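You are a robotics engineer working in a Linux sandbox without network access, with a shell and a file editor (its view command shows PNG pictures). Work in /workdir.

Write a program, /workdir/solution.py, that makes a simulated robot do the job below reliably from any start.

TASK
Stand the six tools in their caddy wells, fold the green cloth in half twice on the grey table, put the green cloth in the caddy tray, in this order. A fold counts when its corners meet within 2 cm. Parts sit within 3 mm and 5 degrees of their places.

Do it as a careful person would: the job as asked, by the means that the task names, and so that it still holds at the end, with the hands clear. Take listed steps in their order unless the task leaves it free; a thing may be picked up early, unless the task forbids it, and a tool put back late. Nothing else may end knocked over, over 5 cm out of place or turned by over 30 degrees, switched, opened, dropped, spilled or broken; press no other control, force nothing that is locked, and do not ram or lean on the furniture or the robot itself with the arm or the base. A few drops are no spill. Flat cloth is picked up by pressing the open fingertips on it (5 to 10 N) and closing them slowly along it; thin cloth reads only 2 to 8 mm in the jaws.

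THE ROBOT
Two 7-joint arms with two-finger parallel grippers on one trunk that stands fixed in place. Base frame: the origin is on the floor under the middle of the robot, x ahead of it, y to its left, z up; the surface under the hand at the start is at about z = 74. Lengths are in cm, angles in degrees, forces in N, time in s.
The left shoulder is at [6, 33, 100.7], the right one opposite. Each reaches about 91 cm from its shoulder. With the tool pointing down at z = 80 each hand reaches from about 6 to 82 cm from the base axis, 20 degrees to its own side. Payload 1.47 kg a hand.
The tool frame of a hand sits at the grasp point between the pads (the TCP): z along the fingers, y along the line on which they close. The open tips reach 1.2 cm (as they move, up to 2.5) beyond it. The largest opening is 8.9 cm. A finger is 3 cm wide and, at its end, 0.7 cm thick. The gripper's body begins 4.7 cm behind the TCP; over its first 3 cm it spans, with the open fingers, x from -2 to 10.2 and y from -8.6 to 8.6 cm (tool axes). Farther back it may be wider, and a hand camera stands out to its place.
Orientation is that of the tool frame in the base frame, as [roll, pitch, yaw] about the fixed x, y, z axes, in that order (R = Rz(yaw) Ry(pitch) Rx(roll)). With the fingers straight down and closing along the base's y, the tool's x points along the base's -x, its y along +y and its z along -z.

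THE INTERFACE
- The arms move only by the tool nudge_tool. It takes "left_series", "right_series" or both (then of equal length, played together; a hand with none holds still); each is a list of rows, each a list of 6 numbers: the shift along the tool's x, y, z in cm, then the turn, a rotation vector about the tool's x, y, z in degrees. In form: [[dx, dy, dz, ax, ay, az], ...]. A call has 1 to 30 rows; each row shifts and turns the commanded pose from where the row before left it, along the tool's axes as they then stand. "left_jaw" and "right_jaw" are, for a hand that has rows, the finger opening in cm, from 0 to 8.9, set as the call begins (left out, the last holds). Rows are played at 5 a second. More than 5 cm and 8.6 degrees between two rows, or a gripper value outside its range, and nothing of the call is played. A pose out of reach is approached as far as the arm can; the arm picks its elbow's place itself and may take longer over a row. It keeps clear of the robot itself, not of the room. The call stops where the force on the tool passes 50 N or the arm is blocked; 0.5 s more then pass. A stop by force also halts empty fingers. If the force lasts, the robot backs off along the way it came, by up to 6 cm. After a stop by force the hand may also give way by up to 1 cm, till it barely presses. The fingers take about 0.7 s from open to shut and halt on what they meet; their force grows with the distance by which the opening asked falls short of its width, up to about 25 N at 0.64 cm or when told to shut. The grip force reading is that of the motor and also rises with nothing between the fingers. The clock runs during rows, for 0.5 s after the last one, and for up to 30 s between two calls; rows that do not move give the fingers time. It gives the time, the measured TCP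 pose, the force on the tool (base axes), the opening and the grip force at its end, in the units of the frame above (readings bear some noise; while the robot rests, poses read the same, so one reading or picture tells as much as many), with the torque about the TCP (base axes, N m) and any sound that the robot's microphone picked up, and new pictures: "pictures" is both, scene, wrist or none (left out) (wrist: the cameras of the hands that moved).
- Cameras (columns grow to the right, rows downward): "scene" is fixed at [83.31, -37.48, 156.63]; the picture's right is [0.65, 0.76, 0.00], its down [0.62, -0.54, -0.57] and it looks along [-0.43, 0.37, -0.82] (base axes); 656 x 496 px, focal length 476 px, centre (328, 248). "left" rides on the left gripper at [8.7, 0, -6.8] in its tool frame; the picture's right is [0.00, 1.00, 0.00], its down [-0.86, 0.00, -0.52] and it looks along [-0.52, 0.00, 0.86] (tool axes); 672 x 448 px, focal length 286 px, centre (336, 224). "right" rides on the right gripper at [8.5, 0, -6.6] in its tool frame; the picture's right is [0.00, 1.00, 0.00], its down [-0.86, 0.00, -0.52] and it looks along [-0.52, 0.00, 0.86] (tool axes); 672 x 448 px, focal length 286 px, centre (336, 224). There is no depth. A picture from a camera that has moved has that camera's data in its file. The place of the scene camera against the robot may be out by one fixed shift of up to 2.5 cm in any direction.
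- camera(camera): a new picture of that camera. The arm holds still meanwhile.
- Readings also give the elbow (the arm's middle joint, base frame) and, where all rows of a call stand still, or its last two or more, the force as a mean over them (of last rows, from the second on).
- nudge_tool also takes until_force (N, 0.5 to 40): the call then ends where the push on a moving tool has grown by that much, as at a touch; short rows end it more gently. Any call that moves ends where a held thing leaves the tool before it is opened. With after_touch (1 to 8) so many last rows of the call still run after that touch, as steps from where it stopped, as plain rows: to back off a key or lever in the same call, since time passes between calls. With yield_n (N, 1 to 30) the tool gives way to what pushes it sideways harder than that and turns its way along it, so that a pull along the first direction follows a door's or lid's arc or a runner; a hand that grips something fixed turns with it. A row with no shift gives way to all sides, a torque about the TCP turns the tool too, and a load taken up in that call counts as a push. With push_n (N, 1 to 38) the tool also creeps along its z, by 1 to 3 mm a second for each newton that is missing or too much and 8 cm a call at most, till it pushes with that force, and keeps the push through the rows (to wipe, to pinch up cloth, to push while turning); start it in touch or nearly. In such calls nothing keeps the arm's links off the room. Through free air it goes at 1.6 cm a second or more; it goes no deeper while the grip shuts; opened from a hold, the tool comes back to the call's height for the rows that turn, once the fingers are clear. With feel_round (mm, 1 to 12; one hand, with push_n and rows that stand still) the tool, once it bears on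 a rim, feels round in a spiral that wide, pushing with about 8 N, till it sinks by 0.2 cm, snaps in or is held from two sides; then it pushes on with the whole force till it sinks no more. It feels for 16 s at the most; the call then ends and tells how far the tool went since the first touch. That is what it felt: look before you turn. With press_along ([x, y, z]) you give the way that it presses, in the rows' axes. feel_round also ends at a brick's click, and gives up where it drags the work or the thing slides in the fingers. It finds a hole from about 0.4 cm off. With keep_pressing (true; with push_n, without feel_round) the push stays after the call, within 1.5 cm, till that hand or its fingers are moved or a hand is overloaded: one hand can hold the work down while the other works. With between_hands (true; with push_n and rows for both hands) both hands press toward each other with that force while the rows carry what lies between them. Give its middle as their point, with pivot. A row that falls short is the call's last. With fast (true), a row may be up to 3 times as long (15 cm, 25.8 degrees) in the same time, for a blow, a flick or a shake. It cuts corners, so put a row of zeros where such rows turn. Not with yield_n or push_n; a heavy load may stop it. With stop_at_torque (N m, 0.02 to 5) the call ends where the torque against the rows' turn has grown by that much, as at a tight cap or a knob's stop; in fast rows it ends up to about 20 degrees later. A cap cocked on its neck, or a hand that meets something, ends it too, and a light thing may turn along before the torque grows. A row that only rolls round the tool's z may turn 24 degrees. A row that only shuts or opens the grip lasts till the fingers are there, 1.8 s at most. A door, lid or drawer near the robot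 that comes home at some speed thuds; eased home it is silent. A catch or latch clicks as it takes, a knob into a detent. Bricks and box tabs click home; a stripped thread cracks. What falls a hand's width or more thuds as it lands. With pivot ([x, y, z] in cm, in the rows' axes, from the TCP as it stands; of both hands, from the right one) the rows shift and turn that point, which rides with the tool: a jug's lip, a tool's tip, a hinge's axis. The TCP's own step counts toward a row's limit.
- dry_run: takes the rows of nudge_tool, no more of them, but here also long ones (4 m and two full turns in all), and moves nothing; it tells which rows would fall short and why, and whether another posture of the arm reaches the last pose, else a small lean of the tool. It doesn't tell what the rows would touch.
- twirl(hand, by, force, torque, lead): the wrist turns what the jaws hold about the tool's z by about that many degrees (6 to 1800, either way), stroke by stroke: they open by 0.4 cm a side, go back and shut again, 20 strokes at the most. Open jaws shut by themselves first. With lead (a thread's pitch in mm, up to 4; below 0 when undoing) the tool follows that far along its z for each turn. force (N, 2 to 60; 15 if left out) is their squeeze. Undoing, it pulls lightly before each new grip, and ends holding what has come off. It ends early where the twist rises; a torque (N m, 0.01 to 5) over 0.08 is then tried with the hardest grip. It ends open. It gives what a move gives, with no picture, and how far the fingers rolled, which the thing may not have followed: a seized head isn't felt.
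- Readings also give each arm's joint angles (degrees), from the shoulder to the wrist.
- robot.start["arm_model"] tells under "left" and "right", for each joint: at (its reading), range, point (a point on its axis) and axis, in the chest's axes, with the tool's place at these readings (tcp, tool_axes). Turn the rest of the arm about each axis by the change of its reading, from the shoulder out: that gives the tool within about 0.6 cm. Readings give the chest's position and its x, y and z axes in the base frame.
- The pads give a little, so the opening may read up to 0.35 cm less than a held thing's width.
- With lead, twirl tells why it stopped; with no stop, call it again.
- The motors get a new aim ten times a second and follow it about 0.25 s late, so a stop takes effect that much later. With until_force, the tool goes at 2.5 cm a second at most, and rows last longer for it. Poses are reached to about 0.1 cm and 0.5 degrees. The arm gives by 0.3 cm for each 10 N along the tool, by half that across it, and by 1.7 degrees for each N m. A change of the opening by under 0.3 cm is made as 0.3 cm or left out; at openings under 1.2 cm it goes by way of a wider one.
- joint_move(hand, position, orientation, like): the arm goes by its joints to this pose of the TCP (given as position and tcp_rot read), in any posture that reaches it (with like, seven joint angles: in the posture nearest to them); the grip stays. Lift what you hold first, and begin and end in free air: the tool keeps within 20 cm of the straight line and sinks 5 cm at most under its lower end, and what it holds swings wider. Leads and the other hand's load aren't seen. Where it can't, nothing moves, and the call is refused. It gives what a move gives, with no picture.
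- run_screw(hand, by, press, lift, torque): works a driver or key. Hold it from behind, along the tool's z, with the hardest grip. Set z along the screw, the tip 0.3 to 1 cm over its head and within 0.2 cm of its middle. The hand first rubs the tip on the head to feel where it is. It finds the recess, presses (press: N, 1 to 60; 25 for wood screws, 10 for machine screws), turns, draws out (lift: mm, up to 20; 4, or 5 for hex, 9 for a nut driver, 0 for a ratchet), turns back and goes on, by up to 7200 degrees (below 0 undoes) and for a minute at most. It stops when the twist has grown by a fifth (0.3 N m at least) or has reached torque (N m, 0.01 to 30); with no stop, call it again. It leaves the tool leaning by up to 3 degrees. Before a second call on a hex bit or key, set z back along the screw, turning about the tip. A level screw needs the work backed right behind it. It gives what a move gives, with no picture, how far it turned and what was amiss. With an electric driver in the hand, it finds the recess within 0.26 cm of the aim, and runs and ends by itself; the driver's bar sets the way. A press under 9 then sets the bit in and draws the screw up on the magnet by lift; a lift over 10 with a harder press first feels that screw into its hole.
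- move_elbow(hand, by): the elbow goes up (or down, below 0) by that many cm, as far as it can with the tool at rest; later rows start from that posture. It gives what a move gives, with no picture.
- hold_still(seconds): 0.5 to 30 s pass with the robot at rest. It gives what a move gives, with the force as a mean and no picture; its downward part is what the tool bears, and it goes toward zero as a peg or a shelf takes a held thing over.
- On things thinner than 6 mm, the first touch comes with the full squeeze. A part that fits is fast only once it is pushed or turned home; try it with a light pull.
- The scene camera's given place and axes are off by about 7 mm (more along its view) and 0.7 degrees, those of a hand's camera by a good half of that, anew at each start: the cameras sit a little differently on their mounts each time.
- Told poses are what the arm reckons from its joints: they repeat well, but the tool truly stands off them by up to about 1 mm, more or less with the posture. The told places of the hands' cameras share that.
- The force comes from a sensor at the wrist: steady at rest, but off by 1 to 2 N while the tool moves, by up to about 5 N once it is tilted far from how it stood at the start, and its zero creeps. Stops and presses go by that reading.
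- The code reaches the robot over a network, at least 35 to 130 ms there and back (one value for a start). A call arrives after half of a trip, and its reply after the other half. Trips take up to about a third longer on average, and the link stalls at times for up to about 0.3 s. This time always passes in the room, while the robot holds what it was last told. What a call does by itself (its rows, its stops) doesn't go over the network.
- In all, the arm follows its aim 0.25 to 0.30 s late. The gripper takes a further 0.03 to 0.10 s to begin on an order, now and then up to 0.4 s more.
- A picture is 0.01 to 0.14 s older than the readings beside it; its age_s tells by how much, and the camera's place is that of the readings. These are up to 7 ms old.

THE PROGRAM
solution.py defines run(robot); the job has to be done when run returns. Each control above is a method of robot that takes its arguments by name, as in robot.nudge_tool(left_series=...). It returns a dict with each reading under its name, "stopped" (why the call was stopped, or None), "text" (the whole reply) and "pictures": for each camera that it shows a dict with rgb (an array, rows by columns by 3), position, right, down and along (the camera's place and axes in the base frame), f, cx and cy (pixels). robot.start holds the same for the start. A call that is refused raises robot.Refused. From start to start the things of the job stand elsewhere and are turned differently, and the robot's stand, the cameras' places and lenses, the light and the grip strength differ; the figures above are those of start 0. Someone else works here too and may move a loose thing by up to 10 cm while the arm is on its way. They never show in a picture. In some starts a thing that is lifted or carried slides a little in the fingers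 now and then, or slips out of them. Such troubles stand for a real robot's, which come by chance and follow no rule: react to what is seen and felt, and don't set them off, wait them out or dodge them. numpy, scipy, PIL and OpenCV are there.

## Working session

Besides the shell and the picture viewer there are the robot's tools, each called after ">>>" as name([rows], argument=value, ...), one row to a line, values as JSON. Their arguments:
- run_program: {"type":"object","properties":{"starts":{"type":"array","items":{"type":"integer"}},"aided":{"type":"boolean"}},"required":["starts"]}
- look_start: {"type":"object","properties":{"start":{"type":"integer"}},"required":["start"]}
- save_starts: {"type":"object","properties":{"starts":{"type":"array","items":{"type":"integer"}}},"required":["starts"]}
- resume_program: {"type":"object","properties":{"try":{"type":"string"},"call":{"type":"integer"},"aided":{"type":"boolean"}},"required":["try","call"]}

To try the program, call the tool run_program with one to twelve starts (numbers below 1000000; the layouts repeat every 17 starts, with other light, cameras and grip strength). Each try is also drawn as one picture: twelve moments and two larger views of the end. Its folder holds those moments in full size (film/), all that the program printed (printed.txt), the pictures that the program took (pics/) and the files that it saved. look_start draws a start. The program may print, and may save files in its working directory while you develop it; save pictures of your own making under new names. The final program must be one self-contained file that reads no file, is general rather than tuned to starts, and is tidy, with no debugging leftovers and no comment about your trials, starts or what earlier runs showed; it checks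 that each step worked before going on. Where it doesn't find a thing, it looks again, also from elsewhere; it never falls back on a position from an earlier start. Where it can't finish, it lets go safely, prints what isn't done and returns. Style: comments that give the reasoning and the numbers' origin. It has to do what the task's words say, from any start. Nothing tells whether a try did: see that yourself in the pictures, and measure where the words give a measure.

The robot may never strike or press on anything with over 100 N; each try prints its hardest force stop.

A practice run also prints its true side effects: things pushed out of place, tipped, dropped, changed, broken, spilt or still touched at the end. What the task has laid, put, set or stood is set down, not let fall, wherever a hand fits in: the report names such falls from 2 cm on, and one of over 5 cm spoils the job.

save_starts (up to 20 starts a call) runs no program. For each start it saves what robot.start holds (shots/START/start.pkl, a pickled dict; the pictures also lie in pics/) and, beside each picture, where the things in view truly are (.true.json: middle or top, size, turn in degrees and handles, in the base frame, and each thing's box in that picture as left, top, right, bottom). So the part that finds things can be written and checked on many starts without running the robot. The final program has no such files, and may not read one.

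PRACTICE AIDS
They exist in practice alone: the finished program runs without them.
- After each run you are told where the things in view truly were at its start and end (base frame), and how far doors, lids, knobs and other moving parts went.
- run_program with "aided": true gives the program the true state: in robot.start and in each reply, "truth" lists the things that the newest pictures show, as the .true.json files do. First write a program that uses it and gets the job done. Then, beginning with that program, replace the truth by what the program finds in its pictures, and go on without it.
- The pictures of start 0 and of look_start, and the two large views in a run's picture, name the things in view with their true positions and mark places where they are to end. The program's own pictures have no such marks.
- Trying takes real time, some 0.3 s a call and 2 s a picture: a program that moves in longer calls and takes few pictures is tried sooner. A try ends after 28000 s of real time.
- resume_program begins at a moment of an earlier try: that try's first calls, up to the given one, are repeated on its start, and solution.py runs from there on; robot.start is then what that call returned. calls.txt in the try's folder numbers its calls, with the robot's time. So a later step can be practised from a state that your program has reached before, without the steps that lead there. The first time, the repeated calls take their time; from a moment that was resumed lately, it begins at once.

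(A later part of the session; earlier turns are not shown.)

```bash
cd /workdir; cat src/view.py src/cloth_see.py; cat dev/base1.py dev/s3.sh
```

```text
# ---------------------------------------------------------------------------
# Pictures
# ---------------------------------------------------------------------------

TABLE = 74.0  # the level of the grey table's top


def on_level(xy, z):
    xy = np.asarray(xy, float)
    return np.concatenate([xy, np.full(xy.shape[:-1] + (1,), z)], axis=-1)


def sample(image, pixels):
    """The image's values at (column, row) places of any shape."""
    flat = np.clip(pixels.reshape(-1, 2), -2, 4000).astype(np.float32)
    padded = np.zeros((-len(flat) % 1024 + len(flat), 2), np.float32)
    padded[:len(flat)] = flat
    values = cv2.remap(image, padded.reshape(-1, 1024, 2), None, cv2.INTER_LINEAR, borderMode=cv2.BORDER_REPLICATE)
    return values.reshape(-1, *image.shape[2:])[:len(flat)].reshape(pixels.shape[:-1] + image.shape[2:])


class View:
    """One picture of a hand camera, balanced so that the grey table reads about (1, 1, 1)."""

    def __init__(self, picture, mount=np.zeros(6)):
        self.told_origin = np.array(picture["position"], float)
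        self.told_axes = np.column_stack([picture["right"], picture["down"], picture["along"]])
        self.set_mount(mount)
        self.focal = picture["f"]
        self.centre = np.array([picture["cx"], picture["cy"]]) - 0.5
        rgb = picture["rgb"].astype(np.float32)
        self.size = np.array(rgb.shape[1::-1])

        # The greys ahead of the robot's own dark base (x > 25) are the table's and the caddy's.
        some = rgb[::4, ::4]
        ahead = self.on_plane(4 * np.indices(some.shape[:2])[::-1].transpose(1, 2, 0), TABLE)[..., 0] > 25
        grey = some[ahead & (np.ptp(some, axis=2) < 0.32 * some.max(axis=2)) & (some.max(axis=2) > 45)]
        if len(grey) < 100:
            grey = np.full((1, 3), 140.0)
        self.rgb = rgb / np.float32(np.median(grey / grey[:, 1:2], axis=0) * np.percentile(grey[:, 1], 80))
        self.shade = cv2.GaussianBlur(np.log(self.rgb.mean(axis=2) + 0.08), (0, 0), 0.7)
        self.maps = {}
        self.clear = np.ones(rgb.shape[:2], np.float32)  # 0 where the hand's own fingers are

    def hide_fingers(self, tips, tool_axes, opening):
        for box, side in itertools.product(hand_boxes(opening)[:3], (1, -1)):
            corners = np.array(list(itertools.product(*box.T))) * (1, side, 1) + (0, -0.1 * side, 0.1)
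            outline = np.clip(self.pixels(tips + corners @ tool_axes.T), -3000, 3000)
            cv2.fillConvexPoly(self.clear, cv2.convexHull(outline.astype(np.int32)), 0.0)

    def set_mount(self, mount):
        """Correct the camera's told place by a shift (cm) and a turn (degrees) in its own axes."""
        self.origin = self.told_origin + self.told_axes @ mount[:3]
        self.axes = self.told_axes @ Rotation.from_rotvec(mount[3:], degrees=True).as_matrix()

    def pixels(self, points):
        local = (np.asarray(points) - self.origin) @ self.axes
        return self.centre + self.focal * local[..., :2] / np.maximum(local[..., 2:], 1e-3)

    def on_plane(self, pixels, z):
        """Where the pixels' rays meet the level z, as x, y."""
        flat = (np.asarray(pixels, float) - self.centre) / self.focal
        rays = flat @ self.axes[:, :2].T + self.axes[:, 2]
        return self.origin[:2] + rays[..., :2] * (z - self.origin[2]) / np.minimum(rays[..., 2:], -1e-3)

    def inside(self, pixels, margin=2):
        return np.all((pixels >= margin) & (pixels <= self.size - 1 - margin), axis=-1)


def strongest_step(image, pixels, normals, within):
    """Where the image rises most steeply along each normal, `within` pixels either way, and how steeply."""
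    offsets = np.arange(-within - 0.5, within + 0.75, 0.5)
    line = sample(image, pixels[:, None] + offsets[:, None] * normals[:, None])
    slope = line[:, 2:] - line[:, :-2]
    peak = np.clip(np.argmax(slope, axis=1), 1, slope.shape[1] - 2)
    before, at, after = (slope[np.arange(len(peak)), peak + k] for k in (-1, 0, 1))
    fine = np.clip((before - after) / np.minimum(2 * (before - 2 * at + after), -1e-6), -1, 1)
    found = pixels + (offsets[peak + 1] + 0.5 * fine)[:, None] * normals
    return found, np.where((at >= before) & (at >= after), at, 0.0)


class Table:
    """The grey table's near and left edges, which run along the base's axes, from all views so far."""

    def __init__(self):
        self.xs, self.ys = np.arange(10, 60, 0.5), np.arange(-50, 55, 0.5)
        self.cells = np.stack(np.meshgrid(self.xs, self.ys, indexing="ij"), axis=-1)
        self.seen, self.grey = np.zeros((2,) + self.cells.shape[:2])
        self.near = self.left = None

    def add(self, view, caddy):
        pixels = view.pixels(on_level(self.cells, TABLE))
        rgb = sample(cv2.blur(view.rgb, (3, 3)), pixels)
        bright = rgb.max(axis=2)
        # The caddy and the cloth hide the table; the floor and the bench are wood, the robot's base is dark.
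        seen = view.inside(pixels) & (sample(view.clear, pixels) > 0.5) & (caddy.outside(self.cells) > 1.5)
        seen &= rgb[..., 1] < 1.15 * rgb[..., ::2].max(axis=2)
        self.seen += seen
        self.grey += seen & (np.ptp(rgb, axis=2) < 0.17 * bright) & (bright > 0.6)
        # Each edge is where it parts the grey cells from the others best.
        surplus = np.sign(2 * self.grey - self.seen)
        self.left = self.ys[np.argmax(np.cumsum(surplus[self.xs > 28].sum(axis=0)))]
        self.left = max(self.left, caddy.corners()[:, 1].max())  # the caddy may stand flush with that edge
        self.near = self.xs[np.argmin(np.cumsum(surplus[:, self.ys < self.left].sum(axis=1)))] + 0.5

    def inside(self, xy):
        """How far the points lie inside these two edges."""
        xy = np.asarray(xy, float)
        return np.minimum(xy[..., 0] - self.near, self.left - xy[..., 1])


# ---------------------------------------------------------------------------
# Seeing the cloth
# ---------------------------------------------------------------------------

CLOTH = 31.5   # the side of the square cloth, measured lying flat
SPACING = 0.1  # cm between the points of an outline


def greenness(view):
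    """About 0.33 on the cloth, 0.17 where it shines, and near 0 on grey and on teal."""
    r, g, b = cv2.split(cv2.GaussianBlur(view.rgb, (0, 0), 0.8))
    return (g - np.maximum(r, b)) / (g + 0.12)


def fit_line(points):
    middle = points.mean(axis=0)
    direction = np.linalg.svd(points - middle, full_matrices=False)[2][0]
    return middle, direction * np.sign(direction @ (points[-1] - points[0]))


def crossing(a, u, b, v):
    return a + u * ((b - a) @ across(v)) / (u @ across(v))


class Corner:
    """A jutting point of the cloth's outline, with the two edges that run from it."""

    def __init__(self, outline, index):
        steps = np.arange(int(36 / SPACING))
        count = len(outline.points)
        lines, self.lengths, wobble = [], [], 0.0
        for way in (1, -1):
            arm = outline.points[(index + way * steps) % count]
            seen = outline.seen[(index + way * steps) % count]
            middle, direction = fit_line(arm[4:26])
            wobble = max(wobble, np.std((arm[4:26] - middle) @ across(direction)))
            lines.append((middle, direction))
            self.lengths.append(self._straight_length(arm, seen))
        self.edges = [direction for _, direction in lines]
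        self.angle = np.degrees(np.arccos(np.clip(self.edges[0] @ self.edges[1], -1, 1)))
        self.inward = unit(self.edges[0] + self.edges[1])
        self.index, self.point = index, outline.points[index]
        meeting = crossing(*lines[0], *lines[1]) if 25 < self.angle < 150 else self.point
        blunt = dist(meeting, self.point)
        if blunt < 0.5:
            self.point = meeting
        # A corner of the cloth itself that lies flat is square, sharp and straight-edged;
        # what a fold makes of the outline seldom is all three. Under 1 is a sure one.
        self.doubt = np.linalg.norm([(self.angle - 90) / 9, blunt / 0.55, wobble / 0.06])

    @staticmethod
    def _straight_length(arm, seen):
        """How far the outline runs on without a bend."""
        end = 10
        while end + 5 < len(arm) and seen[end:end + 5].all():
            chord = arm[end + 5] - arm[3]
            if np.abs((arm[3:end + 5] - arm[3]) @ across(unit(chord))).max() > 0.12 + 0.028 * np.linalg.norm(chord):
                break
            end += 5
        return dist(arm[end], arm[0])


class Box:
    """A rectangle round an outline's points, leaving out the few that jut most. Its length lies along `way`."""

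    def __init__(self, points, way):
        self.way, self.axes = way, np.array([way, across(way)])
        low, high = np.percentile(points @ self.axes.T, (7, 93), axis=0)
        self.middle, self.size = (low + high) / 2 @ self.axes, high - low
        self.length, self.width = self.size
        self.points = (points - self.middle) @ self.axes.T
        self.off = np.abs((np.abs(self.points) - self.size / 2).max(axis=1))
        self.misfit = self.off.max()

    def to_base(self, local):
        return self.middle + np.asarray(local, float) @ self.axes

    def edge(self, axis, end, round_about, within, at=None):
        """Where the outline truly crosses that axis at one end (1 or -1), by a line through a stretch of it."""
        out, along = self.points[:, axis], self.points[:, 1 - axis]
        stretch = (end * out > 0) & (np.abs(along - round_about) < within)
        return np.polyval(np.polyfit(along[stretch], out[stretch], 1), round_about if at is None else at)

    def corner(self, *ends):
        """Where the two sides at a corner would meet, and how far short of that the cloth ends."""
        at = np.array(ends) * self.size / 2
        meeting = np.array([self.edge(k, ends[k], at[1 - k] - 6 * ends[1 - k], 3, at[1 - k]) for k in (0, 1)])
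        return meeting, np.linalg.norm(self.points - meeting, axis=1).min()


class Outline:
    """The edge of the largest green patch in a view, as it lies on the level z."""

    def __init__(self, view, z):
        self.view, self.z = view, z
        self.green = greenness(view)
        fine = cv2.resize(self.green, None, fx=3, fy=3, interpolation=cv2.INTER_LINEAR) > 0.14
        contours = cv2.findContours(fine.astype(np.uint8), cv2.RETR_EXTERNAL, cv2.CHAIN_APPROX_NONE)[0]
        self.area, self.corners, self.whole = 0.0, [], False
        if not contours or max(map(cv2.contourArea, contours)) < 9 * 300:
            return
        points = view.on_plane((max(contours, key=cv2.contourArea)[:, 0] - 1) / 3, z)
        points = ndimage.gaussian_filter1d(points, 2.0, axis=0, mode="wrap")
        run = np.r_[0, np.cumsum(np.linalg.norm(np.diff(points, axis=0), axis=1))]
        self.points = np.column_stack([np.interp(np.arange(0, run[-1], SPACING), run, c) for c in points.T])
        x, y = self.points.T
        self.area = (x @ np.roll(y, -1) - y @ np.roll(x, -1)) / 2
        if self.area < 0:
            self.points, self.area = self.points[::-1], -self.area
        self.middle = (self.points.min(axis=0) + self.points.max(axis=0)) / 2
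        moments = cv2.moments(self.points.astype(np.float32))
        self.centre = np.array([moments["m10"], moments["m01"]]) / moments["m00"]

        # The edge isn't the cloth's own at the picture's border or beside the black fingers.
        pixels = view.pixels(on_level(self.points, z))
        black = (cv2.blur(view.rgb.max(axis=2), (3, 3)) < 0.3) & (self.green < 0.1)
        black = cv2.morphologyEx(black.astype(np.uint8), cv2.MORPH_OPEN, np.ones((5, 5)))
        self.seen = view.inside(pixels) & (sample(cv2.dilate(black, np.ones((9, 9))), pixels) == 0)
        self.whole = self.seen.mean() > 0.99

        ahead = np.roll(self.points, -18, axis=0) - self.points
        behind = self.points - np.roll(self.points, 18, axis=0)
        bend = wrap(heading(ahead.T) - heading(behind.T))
        clear = ndimage.minimum_filter1d(self.seen, 31, mode="wrap")
        peaks = (bend == ndimage.maximum_filter1d(bend, 31, mode="wrap")) & (bend > 35) & clear
        self.corners = [Corner(self, i) for i in np.flatnonzero(peaks)]

    def covers(self, points):
        """For each point on the table, whether the cloth lies there."""
        return sample(self.green, self.view.pixels(on_level(points, self.z))) > 0.14

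    def agreement(self, other, point):
        """The share of the spots round the point, as far as the other outline's view shows them, on which both agree."""
        spots = point + np.array(list(itertools.product(np.arange(-4, 4.1, 0.5), repeat=2)))
        pixels = other.view.pixels(on_level(spots, self.z))
        spots = spots[other.view.inside(pixels) & (sample(other.view.clear, pixels) > 0.5)]
        return np.mean(self.covers(spots) == other.covers(spots))

    def between(self, a, b):
        """The edge from one corner to another, the shorter way round, and the way into the cloth from it."""
        steps = int(wrap(b.index - a.index, len(self.points)))
        edge = self.points[(a.index + np.sign(steps) * np.arange(abs(steps))) % len(self.points)]
        return edge, np.sign(steps) * across(unit(b.point - a.point))

    def box(self, way):
        """The rectangle that fits the edge best, with its first axis about along `way`."""
        boxes = [Box(self.points, towards(heading(way) + turn)) for turn in np.arange(-44, 45, 4)]
        rough = min(boxes, key=lambda box: box.off.mean()).way
        boxes = [Box(self.points, towards(heading(rough) + turn)) for turn in np.arange(-3, 3.1, 0.5)]
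        return min(boxes, key=lambda box: box.off.mean())
BIAS = 0.15; FOLD1 = (4.5, 8); SWAY = 2
def guarded(c, f, *a):
    try: return f(c, *a)
    except (ValueError, TypeError, IndexError, c.arms.robot.Refused) as e: log("SETBACK code", repr(e))
    except Setback as s:
        log('SETBACK', s); c.hands.release(); raise GiveUp('stop')
def close(c, hs, opening, push, step=0.75):
    c.arms.stay(hs, 2, push_n=push)
    for g in (*np.arange(opening - step, 1.4, -step), 0): c.arms.stay(hs, 1, jaw=g, push_n=push)
def turned(p, about, by, to):
    R = np.array([towards(by), across(towards(by))]).T
    return pose(to + R @ (p[:2] - about), p[2], p[3] + by, R @ p[4:])
def layers(c, label, u=None):
    """true corners in the order of the stack, from the top, in (u: away from fold 2, v: away from fold 1)"""
    C = DEV_corners(c)[c.stack]; ref = C[1:3].mean(0); u, v = c.u, c.v
    log('**', label, *['%s(%.1f %.1f %.1f)' % ('ABCD'[k], (p - ref)[:2] @ u, (p - ref)[:2] @ v, p[2] - 74.1) for k, p in zip(c.stack, C)],
        'max', DEV_meet(c).split()[-1][:-1], 'g %.2f %.2f' % (c.arms.gap('left'), c.arms.gap('right')), c.arms.robot.n)
def pairs(c, label):
    C = DEV_corners(c); v = -c.fold_way
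    log('**', label, *['%s(%.1f %.1f %.1f)' % ('ABCD'[t], (C[t] - C[b])[:2] @ across(v), (C[t] - C[b])[:2] @ v, C[t, 2] - 74.1) for t, b in c.pairs], c.arms.robot.n)
def to_fold1(c, n=7, allowed=1.3):
    c.allowed = allowed
    for k in range(n):
        o = c.hands.look(0); DEV_state(c, o, o.box(RIGHT)); C = DEV_corners(c)
        try:
            if (ends := c.middle_line(o)) is not None:
                line = ends[1] - ends[0]; a, b = (C[:, :2] - np.mean(ends, axis=0)) @ line, (C[:, :2] - np.mean(ends, axis=0)) @ across(line)
                c.pairs = [(int(np.argmax(s * a + b)), int(np.argmax(s * a - b))) for s in (-1, 1)]
                log('** aim1', *['%.1f' % ((e - C[list(p), :2].mean(0)) @ across(unit(line))) for e, p in zip(ends, c.pairs)])
                c.fold_once(o, ends)
            elif k < n - 1: c.allowed += 0.2 * (o.area > 930); c.spreading.step(o)
        except Setback as s: log('SETBACK', s); c.hands.put_down()
        if c.folds: return True
def bare(robot):
    place = Workplace(Logged(robot)); place.find_caddy()
    for t in place.tools:
        tr = place.arms.robot.truth(t.name)
        if tr: t.foot = on_level(tr['centre'][:2], FLOOR)
    place.calibrate('right')
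    c = ClothWork(place)
    c.rng = np.random.default_rng(int(abs(sum(robot.start['left_joint angles']) * 100 + sum(robot.start['right_position']) * 1000)))
    return c
def see(c):
    o = c.hands.look(c.folds); return o, o.box(c.fold_way)
def shot(c, label, both=False):
    c.arms.stay(['right'], 1, pictures='both' if both else 'wrist'); rel(c, label)
def rel(c, label):
    """corners from the top of the stack, along u (the carry) and v (toward the open edge), from the lowest"""
    C = DEV_corners(c)[c.stack]; ref = C[3]
    log('**', label, *['%s(%.1f %.1f %.1f)' % ('ABCD'[k], (p - ref)[:2] @ c.u, (p - ref)[:2] @ c.v, p[2] - 74.1) for k, p in zip(c.stack[:3], C)],
        'ABCD'[c.stack[3]], 'moved (%.1f %.1f)' % ((ref - c.ref0)[:2] @ c.u, (ref - c.ref0)[:2] @ c.v), 'max', DEV_meet(c).split()[-1][:-1], 'g %.2f' % c.arms.gap('right'), c.arms.robot.n)
def order(c, box, u):
    C = DEV_corners(c); c.u, c.v = u, -box.way
    s = (C[:, :2] - box.middle) @ u; a, b = np.flatnonzero(s < 0), np.flatnonzero(s > 0)
    c.stack = [*a[np.argsort(C[a, 2])], *b[np.argsort(-C[b, 2])]]; c.ref0 = C[c.stack[3]]
for d in runs/$1_*; do echo "--- ${d#runs/}: $(grep '== spread' $d/log.txt | awk '{printf "%s ",$3}') $(grep '  ears' $d/log.txt | tail -1 | cut -c7-)"; grep -E '^\*\*|SETBACK|GRIP 4.5' $d/log.txt | grep -v 'hang.*MEET' | sed -E 's/^\*\* //; s/ +/ /g; s/\[ /[/g; s/ \]/]/g' | awk '{printf "%s%s", $0, (/^(aim|GRIP| GRIP|slide|gaps|moved)/?" | ":"\n")}'; echo; done | grep -v '^$'
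```

```bash
cd /workdir; for r in 012_start2 012_start6 013_start1 013_start9 029_start2; do echo "=== $r"; grep -n -iE 'left the tool|thud|slid|sound' runs/$r/log.txt | cut -c1-260 | head; done; grep -l 'left the tool' runs/*/log.txt | wc -l; grep -l 'left the tool' runs/*/log.txt | tr '\n' ' '
```

```text
=== 012_start2
395:  #174 nudge w1242 t480.2  stopped in row 9 (left hand): the held thing left the tool; the commanded pose is now the  | l [33.26, -14.95, 98.07, 48.7, 0.23, -0.2] 16 F[-0.3, -0.6, -0.8] g0.0 22.5 j7 -68.3 | r [35.32, -40.94, 98.19, -212.8, 0.11, -0.19] 16 
396:SETBACK stopped in row 9 (left hand): the held thing left the tool; the commanded pose is now the measured one
=== 012_start6
325:  #128 nudge w622 t311.2  stopped in row 9 (left hand): the held thing left the tool; the commanded pose is now the  | l [45.67, -4.34, 94.17, 107.6, 0.16, 0.16] 15 F[-0.4, 0.1, -0.2] g0.0 21.2 j7 -34.3
326:SETBACK stopped in row 9 (left hand): the held thing left the tool; the commanded pose is now the measured one
835:  #400 nudge w3372 t1064.0  stopped in row 3 (left hand): the held thing left the tool; the commanded pose is now the  | l [44.11, -33.58, 82.09, 93.59, 0.75, -13.58] 18 F[-0.7, 0.1, -0.8] g0.0 23.1 j7 -21.5
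836:SETBACK stopped in row 3 (left hand): the held thing left the tool; the commanded pose is now the measured one
=== 013_start1
71:  #35 nudge w258 t106.2  stopped in row 5 (right hand): the held thing left the tool; the commanded pose is now the | l [39.93, -16.58, 87.21, 138.3, 0.28, 0.02] 17 F[0.0, -0.5, -0.2] g0.29 9.3 j7 20.7 | r [33.92, -41.06, 87.28, -151.4, -0.08, -0.27] 17 F[0
72:SETBACK stopped in row 5 (right hand): the held thing left the tool; the commanded pose is now the measured one
=== 013_start9
91:  #43 nudge w386 t140.2  stopped in row 2 (left hand): the held thing left the tool; the commanded pose is now the  | l [24.48, -21.14, 75.16, 146.8, 0.03, -0.14] 2 F[0.4, -0.2, -0.1] g0.0 17.4 j7 52.1 | r [51.37, -20.12, 75.25, -297.1, -0.18, -0.13] 2 F[-0
101:  #51 nudge w485 t162.8  stopped in row 8 (left hand): the held thing left the tool; the commanded pose is now the  | l [25.48, -22.34, 99.06, 89.8, 0.1, -0.3] 14 F[0.1, -0.3, -0.3] g0.0 18.7 j7 -9.3 | r [35.38, -44.56, 99.39, -311.6, -0.15, 0.13] 14 F[-0.
102:SETBACK stopped in row 8 (left hand): the held thing left the tool; the commanded pose is now the measured one
=== 029_start2
58:  #20 nudge w97 t74.8  stopped in row 11 (right hand): the held thing left the tool; the commanded pose is now th | r [25.25, 16.95, 80.79, -112.7, 0.35, 0.07] 11 F[-0.4, 0.0, 0.1] g3.48 0.1 j7 -15.6
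60:SETBACK stopped in row 11 (right hand): the held thing left the tool; the commanded pose is now the measured one
13
runs/012_start0/log.txt runs/012_start1/log.txt runs/012_start2/log.txt runs/012_start6/log.txt runs/013_start1/log.txt runs/013_start11/log.txt runs/013_start13/log.txt runs/013_start6/log.txt runs/013_start9/log.txt runs/014_start0/log.txt runs/026_start6/log.txt runs/029_start2/log.txt runs/032_start12/log.txt 
```

```bash
cd /workdir; grep -lE '^== (putty|screen)' runs/*/log.txt | sed 's/runs.//; s/.log.txt//' | tr '\n' ' '; echo; sed -n 1,140p runs/029_start2/log.txt | grep -v '^      ' | cut -c1-210
```

```text
009_start0 009_start1 009_start3 009_start5 010_start3 010_start8 011_start10 011_start11 011_start12 011_start13 011_start14 011_start15 011_start16 011_start2 011_start4 011_start6 011_start7 011_start9 012_start0 012_start1 012_start11 012_start13 012_start2 012_start4 012_start6 012_start9 014_start0 014_start1 014_start11 014_start13 014_start2 014_start4 014_start6 014_start9 025_start0 025_start1 025_start10 025_start12 025_start15 025_start2 025_start3 025_start4 025_start5 025_start6 025_start9 029_start0 029_start1 029_start10 029_start11 029_start2 029_start3 029_start4 029_start5 029_start6 029_start7 029_start8 029_start9 
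  #1 nudge w5 t4.7   | r [32.92, -46.97, 104.09, -150.3, 0.09, 0.05] 20 F[-0.3, 0.1, 0.0] g8.89 0.1 j7 -29.8
  #2 nudge w11 t10.8 left_jaw=8.9  | l [39.91, 7.0, 109.0, 180.1, 13.9, 0.02] 27 F[-0.3, 0.0, -0.4] g8.89 0.0 j7 42.7
spot 0.801368 [37.4 10.4 87. ]
  #3 nudge w17 t15.0   | l [29.91, 44.98, 103.89, 119.8, -0.07, -0.27] 11 F[-0.2, -0.5, -0.5] g8.89 0.1 j7 -50.3
  #4 nudge w23 t19.6 right_jaw=8.9  | r [32.55, 10.46, 92.04, -8.9, -0.18, 0.13] 20 F[0.0, 0.2, 0.0] g8.89 0.1 j7 -116.0
  #5 nudge w29 t24.3 right_jaw=8.9  | r [32.36, -0.28, 101.01, -119.2, 9.76, 17.46] 19 F[-0.2, 0.0, -0.3] g8.89 0.1 j7 -4.5
  #6 nudge w32 t26.5 right_jaw=8.9  | r [23.01, 12.08, 92.0, -119.2, 0.18, 0.13] 7 F[-0.4, -0.2, 0.0] g8.89 0.1 j7 8.3
  #7 nudge w38 t30.5 right_jaw=8.9  | r [28.95, 12.53, 91.99, -229.0, -0.09, -0.21] 16 F[-0.5, -0.4, -0.1] g8.89 0.0 j7 110.8
calibrated right [37.08 10.26 86.84] [-0.23  0.02  0.63 -0.02  0.21 -0.45] 0.7972027972027972 19.0 24.0
  #8 nudge w42 t34.8   | r [32.98, -46.89, 103.97, -149.9, 0.0, -0.0] 17 F[0.1, 0.0, -0.2] g8.89 0.2 j7 -5.1
  #9 nudge w47 t38.2 left_jaw=8.9  | l [32.43, 11.76, 92.04, 27.2, 0.18, -0.13] 14 F[-0.2, 0.1, -0.2] g8.89 0.0 j7 -92.9
  #10 nudge w53 t42.8 left_jaw=8.9  | l [18.89, 11.43, 101.0, 137.4, 14.72, -13.54] 19 F[-0.1, -0.1, -0.2] g8.89 0.2 j7 18.4
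  #11 nudge w57 t45.0 left_jaw=8.9  | l [33.14, 17.4, 92.03, 137.0, 0.06, 0.21] 7 F[0.0, 0.0, 0.0] g8.89 0.1 j7 -3.3
  #12 nudge w62 t49.1 left_jaw=8.9  | l [29.15, 8.43, 92.06, 247.1, -0.22, -0.01] 16 F[0.0, -0.1, -0.1] g8.89 0.1 j7 109.2
calibrated left [37.08 10.29 86.5 ] [-0.36 -0.15 -0.52 -0.48  0.46 -0.  ] 0.7916666666666666 19.0 24.0
  #13 nudge w65 t51.0 left_jaw=8.9  | l [29.38, 14.49, 99.94, 263.8, -0.01, -0.1] 5 F[-0.2, -0.2, -0.1] g8.89 0.1 j7 118.2
  #14 nudge w68 t53.1 left_jaw=8.9  | l [45.44, 12.75, 100.0, 263.8, 0.09, -0.11] 7 F[-0.2, 0.0, -0.2] g8.89 0.0 j7 110.7
follow [37.04 10.34 86.8 ] 0.8329466357308585 0.9796195652173914
  locate putty pot 0.0 None T [38.2, 14.7, 76.9] 0
  search putty pot 0.9511574600151028 [38.16 14.71 74.4 ] [0. 0. 1.]
  locate screen spray 0.0 None T [46.8, 16.8, 79.5] 0
  search screen spray 0.8539624669993824 [46.86 16.89 74.4 ] [0. 0. 1.]
  locate air blower 0.0 None T [46.9, 10.1, 79.8] 0
  search air blower 0.9414383463222434 [46.94 10.19 74.4 ] [0. 0. 1.]
  locate lens fluid bottle 0.0 None T [37.2, 7.7, 77.4] 0
  search lens fluid bottle 0.7241627168214099 [37.23  7.7  74.4 ] [0. 0. 1.]
  locate red lens brush 0.0 None T [47.0, 3.6, 78.8] 0
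  search red lens brush 0.855633260701785 [47.04  3.61 74.4 ] [0. 0. 1.]
  locate swab tube 0.0 None T [37.9, 2.4, 78.5] 0
  search swab tube 0.8789531741066186 [37.9   2.36 74.4 ] [0. 0. 1.]
== putty pot
  #15 nudge w74 t58.6   | l [29.96, 45.01, 104.15, 120.2, 0.21, 0.24] 19 F[0.0, -0.3, 0.0] g8.89 0.0 j7 -48.2
yaws -112.5 -112.5 1.1813 1.1813
  #16 nudge w81 t63.3 right_jaw=8.9  | r [25.28, 17.02, 87.91, -112.6, 0.2, -0.3] 19 F[0.0, -0.1, -0.1] g8.89 0.1 j7 -11.2
follow [37.1  10.28 86.96] 0.9404761904761905 0.8949152542372881
  well [25.2  17.03] [25.24 16.93] [25.23 16.94]
  #17 nudge w84 t65.3 right_jaw=6.6  | r [38.23, 14.67, 87.98, -112.6, -0.18, 0.08] 6 F[-0.1, -0.3, 0.1] g6.6 0.1 j7 -26.9
  pick 88.0 0.9697209434889472 [38.13 14.6  74.4 ] [-0.03 -0.11  0.  ] T [38.2, 14.7, 76.9] 0
  #18 nudge w90 t70.5 until_force=4  | r [38.08, 14.6, 77.28, -112.6, -0.18, 0.08] 9 F[0.1, -0.1, -0.1] g6.6 0.1 j7 -31.3
  pick 77.30000000000001 0.9828230349676621 [38.1  14.54 74.4 ] [-0.03 -0.06  0.  ] T [38.2, 14.7, 76.9] 0
  #19 nudge w92 t71.9 right_jaw=3.5  | r [38.09, 14.61, 77.32, -112.1, -0.15, 0.17] 1 F[0.2, -0.2, 0.1] g4.91 27.6 j7 -31.8
  in hand 0.9836635955974926 [-0.01  0.    0.  ] tips [38.09 14.61 77.32] T [38.1, 14.7, 76.9] 0
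  #20 nudge w97 t74.8  stopped in row 11 (right hand): the held thing left the tool; the commanded pose is now th | r [25.25, 16.95, 80.79, -112.7, 0.35, 0.07] 11 F[-0.4, 0.0, 0.1] g3.48 0.1 j7 -15.6
SETBACK stopped in row 11 (right hand): the held thing left the tool; the commanded pose is now the measured one
  #21 nudge w98 t75.9 right_jaw=5.48  | r [25.24, 16.96, 80.79, -112.6, 0.26, 0.11] 1 F[-0.1, 0.2, 0.2] g5.49 0.0 j7 -15.6
  #22 nudge w100 t77.6   | r [25.25, 16.99, 88.05, -112.7, 0.26, 0.11] 5 F[-0.1, 0.0, -0.2] g5.49 0.0 j7 -10.8
  #23 nudge w103 t79.9 right_jaw=8.9  | r [29.19, 14.12, 99.95, -93.4, 0.29, -0.12] 8 F[0.3, 0.0, -0.2] g8.89 0.0 j7 -29.7
  #24 nudge w106 t82.0 right_jaw=8.9  | r [45.19, 13.3, 99.89, -92.8, -0.2, -0.09] 7 F[-0.2, -0.1, -0.1] g8.89 0.0 j7 -50.2
follow [37.08 10.28 87.12] 0.7654639175257731 0.9021739130434783
  locate putty pot 0.0 [38.14 14.54 74.4 ] T [24.6, 17.0, 78.1] 26
  search putty pot 0.9134700655375595 [25.02 17.09 76.4 ] [0. 0. 1.]
  locate screen spray 0.8752739462390818 [46.83 16.86 74.4 ] T [46.8, 16.8, 79.5] 0
  locate air blower 0.9470177110323821 [46.94 10.18 74.4 ] T [46.9, 10.1, 79.8] 0
  locate lens fluid bottle 0.7513774629709419 [37.27  7.67 74.4 ] T [37.2, 7.7, 77.4] 0
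  locate red lens brush 0.8607916194197305 [47.08  3.64 74.4 ] T [47.0, 3.6, 78.8] 0
  locate swab tube 0.8884914412379649 [37.97  2.31 74.4 ] T [37.9, 2.4, 78.5] 0
== screen spray
yaws -90.0 -90.0 1.1985999127334266 1.1985999127334266
  #25 nudge w111 t85.1 right_jaw=8.9  | r [24.59, 4.61, 88.04, -90.1, 0.1, 0.2] 9 F[-0.4, 0.6, -0.3] g8.89 0.0 j7 -21.2
follow [37.05 10.27 86.79] 0.916030534351145 0.9658536585365853
  well [24.57  4.48] [24.51  4.54] [24.53  4.54]
  #26 nudge w114 t87.6 right_jaw=4.6  | r [46.81, 16.76, 87.85, -90.0, 0.0, -0.2] 9 F[-0.1, 0.1, -0.1] g4.55 0.0 j7 -54.1
  pick 88.0 0.8269451462744516 [46.78 16.79 74.4 ] [-0.04 -0.07  0.  ] T [46.8, 16.8, 79.5] 0
  #27 nudge w120 t92.2 until_force=4  | r [46.76, 16.87, 78.82, -90.0, 0.0, -0.2] 8 F[0.0, -0.1, -0.2] g4.55 0.1 j7 -56.3
  pick 78.80000000000001 0.8484149321814033 [46.78 16.73 74.4 ] [-0.   -0.07  0.  ] T [46.8, 16.8, 79.5] 0
  #28 nudge w122 t93.5 right_jaw=1.5  | r [46.81, 16.9, 78.99, -90.0, 0.2, 0.4] 1 F[0.2, -0.1, 2.2] g2.96 28.0 j7 -56.6
  in hand 0.8436829676772052 [ 0.07 -0.    0.  ] tips [46.81 16.9  78.99] T [46.7, 16.9, 79.5] 0
  #29 nudge w128 t97.7   | r [24.4, 4.63, 82.32, -90.1, -0.5, -0.4] 17 F[-0.3, 0.0, -0.8] g2.96 27.5 j7 -28.3
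  in hand 0.86601176685726 [ 0.07 -0.    0.05] tips [24.4   4.63 82.32] T [24.4, 4.6, 82.9] 1
  #30 nudge w129 t98.7   | r [24.65, 4.42, 81.38, -90.0, 0.1, -0.0] 1 F[-0.2, -0.5, -0.8] g2.96 27.5 j7 -29.2
  #31 nudge w134 t102.3 until_force=3 TOUCH | r [24.49, 4.62, 78.97, -90.1, 0.1, 0.1] 17 F[0.2, 0.2, 0.4] g2.96 28.3 j7 -34.9
  depth 0.12313261542774967
  depth 0.12313261542774967
  #32 nudge w136 t103.4 right_jaw=4.96  | r [24.49, 4.61, 78.97, -90.1, 0.1, 0.1] 1 F[-0.1, 0.1, 0.4] g4.97 0.2 j7 -34.9
  #33 nudge w137 t105.2   | r [24.55, 4.61, 88.01, -90.1, 0.1, 0.1] 6 F[-0.2, 0.0, -0.3] g4.97 0.1 j7 -19.5
  #34 nudge w140 t107.1 right_jaw=8.9  | r [29.14, 14.06, 99.96, -92.7, 0.11, 0.2] 6 F[-0.2, -0.2, -0.1] g8.84 0.1 j7 -32.4
  #35 nudge w143 t109.2 right_jaw=8.9  | r [45.28, 13.16, 99.95, -93.1, -0.11, -0.09] 7 F[-0.4, 0.0, -0.2] g8.84 0.1 j7 -51.6
follow [37.08 10.26 87.07] 0.674863387978142 0.8355978260869565
  locate air blower 0.945818408141818 [46.94 10.19 74.4 ] T [46.9, 10.1, 79.8] 0
  locate lens fluid bottle 0.7475226800352153 [37.27  7.64 74.4 ] T [37.2, 7.7, 77.4] 0
  locate red lens brush 0.8555200562582033 [47.05  3.68 74.4 ] T [47.0, 3.6, 78.8] 0
  locate swab tube 0.8874182462335456 [38.   2.3 74.4] T [37.9, 2.4, 78.5] 0
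== air blower
yaws -90.0 -90.0 1.1984499563667466 1.1984499563667466
  #36 nudge w147 t111.8 right_jaw=8.9  | r [24.79, 10.46, 88.06, -89.9, -0.3, 0.2] 8 F[-0.2, 0.1, -0.3] g8.84 0.0 j7 -29.8
follow [37.07 10.27 86.91] 0.8789808917197452 0.9110169491525424
  well [24.88 10.47] [24.87 10.52] [24.87 10.52]
  #37 nudge w150 t114.1 right_jaw=5.6  | r [47.02, 10.18, 88.07, -89.9, 0.2, -0.1] 8 F[-0.1, 0.0, -0.1] g5.56 0.0 j7 -61.2
  pick 88.0 0.9619488147534547 [46.9  10.13 74.4 ] [-0.04 -0.06  0.  ] T [46.9, 10.1, 79.8] 0
  #38 nudge w155 t118.9 until_force=4  | r [46.89, 10.12, 78.49, -89.9, 0.3, 0.0] 8 F[-0.6, 0.4, -0.1] g5.56 0.0 j7 -64.6
  pick 78.5 0.9749953452435745 [46.9  10.19 74.4 ] [-0.01  0.06  0.  ] T [46.9, 10.1, 79.8] 0
  #39 nudge w159 t120.8 right_jaw=2.5  | r [46.91, 10.13, 78.61, -89.9, 0.2, 0.0] 1 F[-0.4, 0.1, 2.5] g3.33 26.3 j7 -64.6
  in hand 0.9323194860813705 [0.06 0.   0.  ] tips [46.91 10.13 78.61] T [46.8, 10.1, 79.8] 0
  #40 nudge w165 t124.6   | r [24.8, 10.57, 81.91, -90.2, -0.3, -0.3] 15 F[-0.2, -0.1, -0.5] g3.33 27.2 j7 -38.6
  in hand 0.9409468241104528 [ 0.06 -0.    0.07] tips [24.8  10.57 81.91] T [24.8, 10.6, 83.2] 0
  #41 nudge w166 t125.6   | r [24.95, 10.47, 81.12, -90.2, 0.2, 0.1] 1 F[0.0, 0.2, -0.7] g3.33 26.3 j7 -39.3
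  #42 nudge w172 t129.2 until_force=3 TOUCH | r [24.91, 10.52, 78.59, -89.9, -0.0, 0.1] 17 F[-0.7, 0.0, 0.4] g3.33 26.8 j7 -42.2
  depth 0.01812880771677783
  depth 0.01812880771677783
  #43 nudge w174 t130.3 right_jaw=5.33  | r [24.91, 10.52, 78.59, -89.9, -0.0, 0.1] 1 F[-0.6, -0.2, 0.0] g5.28 0.1 j7 -42.2
  #44 nudge w176 t132.2   | r [25.0, 10.44, 87.99, -89.9, 0.1, 0.1] 6 F[-0.3, 0.3, -0.1] g5.28 0.0 j7 -30.6
  #45 nudge w179 t134.1 right_jaw=8.9  | r [29.19, 14.05, 100.0, -92.9, -0.01, -0.2] 6 F[-0.3, 0.2, 0.1] g8.89 0.0 j7 -33.6
  #46 nudge w182 t136.2 right_jaw=8.9  | r [45.27, 13.2, 99.99, -92.8, 0.0, 0.1] 7 F[-0.2, 0.3, 0.1] g8.89 0.1 j7 -52.9
follow [37.12 10.26 87.07] 0.7552870090634441 0.794836956521739
  locate lens fluid bottle 0.7517043353587644 [37.29  7.65 74.4 ] T [37.2, 7.7, 77.4] 0
  locate red lens brush 0.8792007616046169 [47.07  3.63 74.4 ] T [47.0, 3.6, 78.8] 0
  locate swab tube 0.8884984767138205 [37.99  2.32 74.4 ] T [37.9, 2.4, 78.5] 0
== lens fluid bottle
```

```bash
cd /workdir; for r in 012_start0 012_start1 013_start11 013_start13 013_start6 014_start0 026_start6 032_start12; do echo "=== $r"; grep -n -E '#[0-9]+ .*left the tool' runs/$r/log.txt | sed -E 's/stopped in row [0-9]+ \((\w+) hand\).*now th[e ]*/\1/' | cut -c1-200 | head -3; done; echo; grep -h 'in hand' runs/0{09,10,11,12,14,25,29}_*/log.txt | awk '{gsub(/[][,]/," "); print $3, $4, $5, $6}' | awk '$4>0.3 || $4<-0.3 || $2>0.3 || $2<-0.3' | head -20; grep -h 'in hand' runs/0{09,10,11,12,14,25,29}_*/log.txt | wc -l; grep -h SETBACK runs/0{11,12,14,25,29}_*/log.txt | cut -c1-70 | sort | uniq -c | sort -rn | head -20
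```

```text
=== 012_start0
867:  #415 nudge w3980 t1205.6  right| l [41.35, -15.26, 74.83, 34.1, -0.22, -0.03] 2 F[0.1, 0.0, -0.9] g0.36 10.2 j7 -81.6 | r [41.43, -42.86, 75.14, -221.8, -0.07, -0.07] 2 F[0.7, -0.5, -0.5] g0.09 
=== 012_start1
250:  #89 nudge w328 t232.4  right| l [41.35, -32.18, 75.04, 119.09, 2.69, -5.25] 2 F[-0.2, -0.4, 0.4] g0.0 19.1 j7 4.8 | r [31.22, -49.41, 75.34, -345.8, 0.27, -0.24] 2 F[0.2, 0.1, 0.0] g0.0 17.2 j7 
587:  #263 nudge w2028 t733.8  left| l [36.68, -17.81, 74.95, 42.0, 0.14, -0.01] 2 F[-0.4, -0.1, 0.0] g0.0 15.1 j7 -58.4 | r [35.58, -45.49, 75.22, -214.8, -0.11, -0.16] 2 F[0.4, 0.6, -0.1] g0.32 6.7 
642:  #296 nudge w2353 t824.3 until_force=2 left| r [27.9, -52.19, 108.95, -238.7, 0.1, -0.17] 30 F[0.4, 0.5, -0.4] g0.29 23.0 j7 26.2
=== 013_start11
62:  #29 nudge w231 t93.5  left| l [38.58, -29.04, 74.99, 174.6, -0.01, -0.1] 2 F[-0.2, 0.0, 0.1] g0.0 20.2 j7 57.6 | r [55.79, -50.47, 75.19, -273.6, 0.49, -0.23] 2 F[0.1, 0.0, -0.7] g0.19 27.4 j7 10
=== 013_start13
62:  #29 nudge w211 t89.8  right| l [53.4, -19.17, 75.16, 134.6, 0.28, -0.14] 2 F[-0.1, 0.7, 2.6] g0.41 28.3 j7 4.5 | r [41.6, -33.62, 75.35, -200.5, -0.06, 0.13] 2 F[-0.2, 0.1, 0.3] g0.0 21.2 j7 60.4
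=== 013_start6
157:  #84 nudge w777 t241.5  right| l [40.57, -13.53, 75.09, 92.7, 0.2, 0.01] 2 F[0.0, 0.1, -0.4] g0.25 27.6 j7 -26.2 | r [41.84, -42.13, 75.29, -267.3, -0.19, -0.31] 2 F[-0.1, -0.8, -0.3] g0.0 22.1 j
=== 014_start0
369:  #153 nudge w1042 t433.7  right| l [61.39, -16.37, 74.96, 81.91, -1.52, -11.4] 2 F[-0.1, 0.2, -0.1] g0.53 4.9 j7 -56.7 | r [63.32, -40.43, 75.0, -187.6, -0.07, 0.21] 2 F[0.3, -0.2, -0.6] g0.15 24
=== 026_start6
31:  #13 nudge w56 t390.8  left| l [52.39, -11.44, 76.98, 90.0, -0.2, -0.0] 5 F[-0.1, 0.0, -0.1] g0.0 22.7 j7 -65.0 | r [31.84, -11.54, 77.13, -269.9, 0.1, 0.0] 5 F[-0.1, -0.8, -0.8] g0.25 27.9 j7 75.
=== 032_start12
90:  #54 nudge w606 t144.1  right| l [31.92, -18.04, 109.01, 34.7, -0.2, 0.11] 16 F[0.1, -0.1, -0.3] g0.27 8.2 j7 -78.7 | r [32.25, -41.05, 108.98, -219.4, -0.13, -0.15] 16 F[0.2, 0.0, 0.0] g0.03 0.1 

0.9835094253272628 0.99 0.08 -0.
0.9746462035503227 0.98 0.14 0.
0.8439949329302694 0.85 0.05 -0.
0.7332957450523034 0.8 0.36 0.
0.9528550026771565 0.95 0.03 0.
0.9379245356595238 0.96 0.26 0.
0.5841255465103308 0.59 0.06 0.
0.7593269828246109 0.81 0.15 0.
0.8190518171030652 0.83 0.23 -0.
0.9371288941345107 0.95 0.15 -0.
0.7486235402391429 0.75 -0.05 0.
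0.4752486316258244 0.48 0.21 0.
0.981459139231435 0.99 0.08 0.
0.9783418113271937 0.99 0.13 -0.
0.7862517445617282 0.8 0.15 -0.
0.7562231303579393 0.77 0.15 0.
0.9478139664105615 0.95 0. 0.
0.9527143869573603 0.95 -0.02 0.
0.7301142902058536 0.8 0.18 0.
0.5508534631029061 0.68 0.23 -0.
673
     23 SETBACK the left arm doesn't get there
     18 SETBACK the right arm doesn't get there
      9 SETBACK the fingers missed the cloth
      3 SETBACK the screen spray isn't where it was
      3 SETBACK the cloth slipped out
      2 SETBACK the lens fluid bottle isn't in the hand
      2 SETBACK stopped in row 9 (left hand): the held thing left the tool; th
      1 SETBACK stopped in row 3 (left hand): the held thing left the tool; th
      1 SETBACK stopped in row 11 (right hand): the held thing left the tool; 
```

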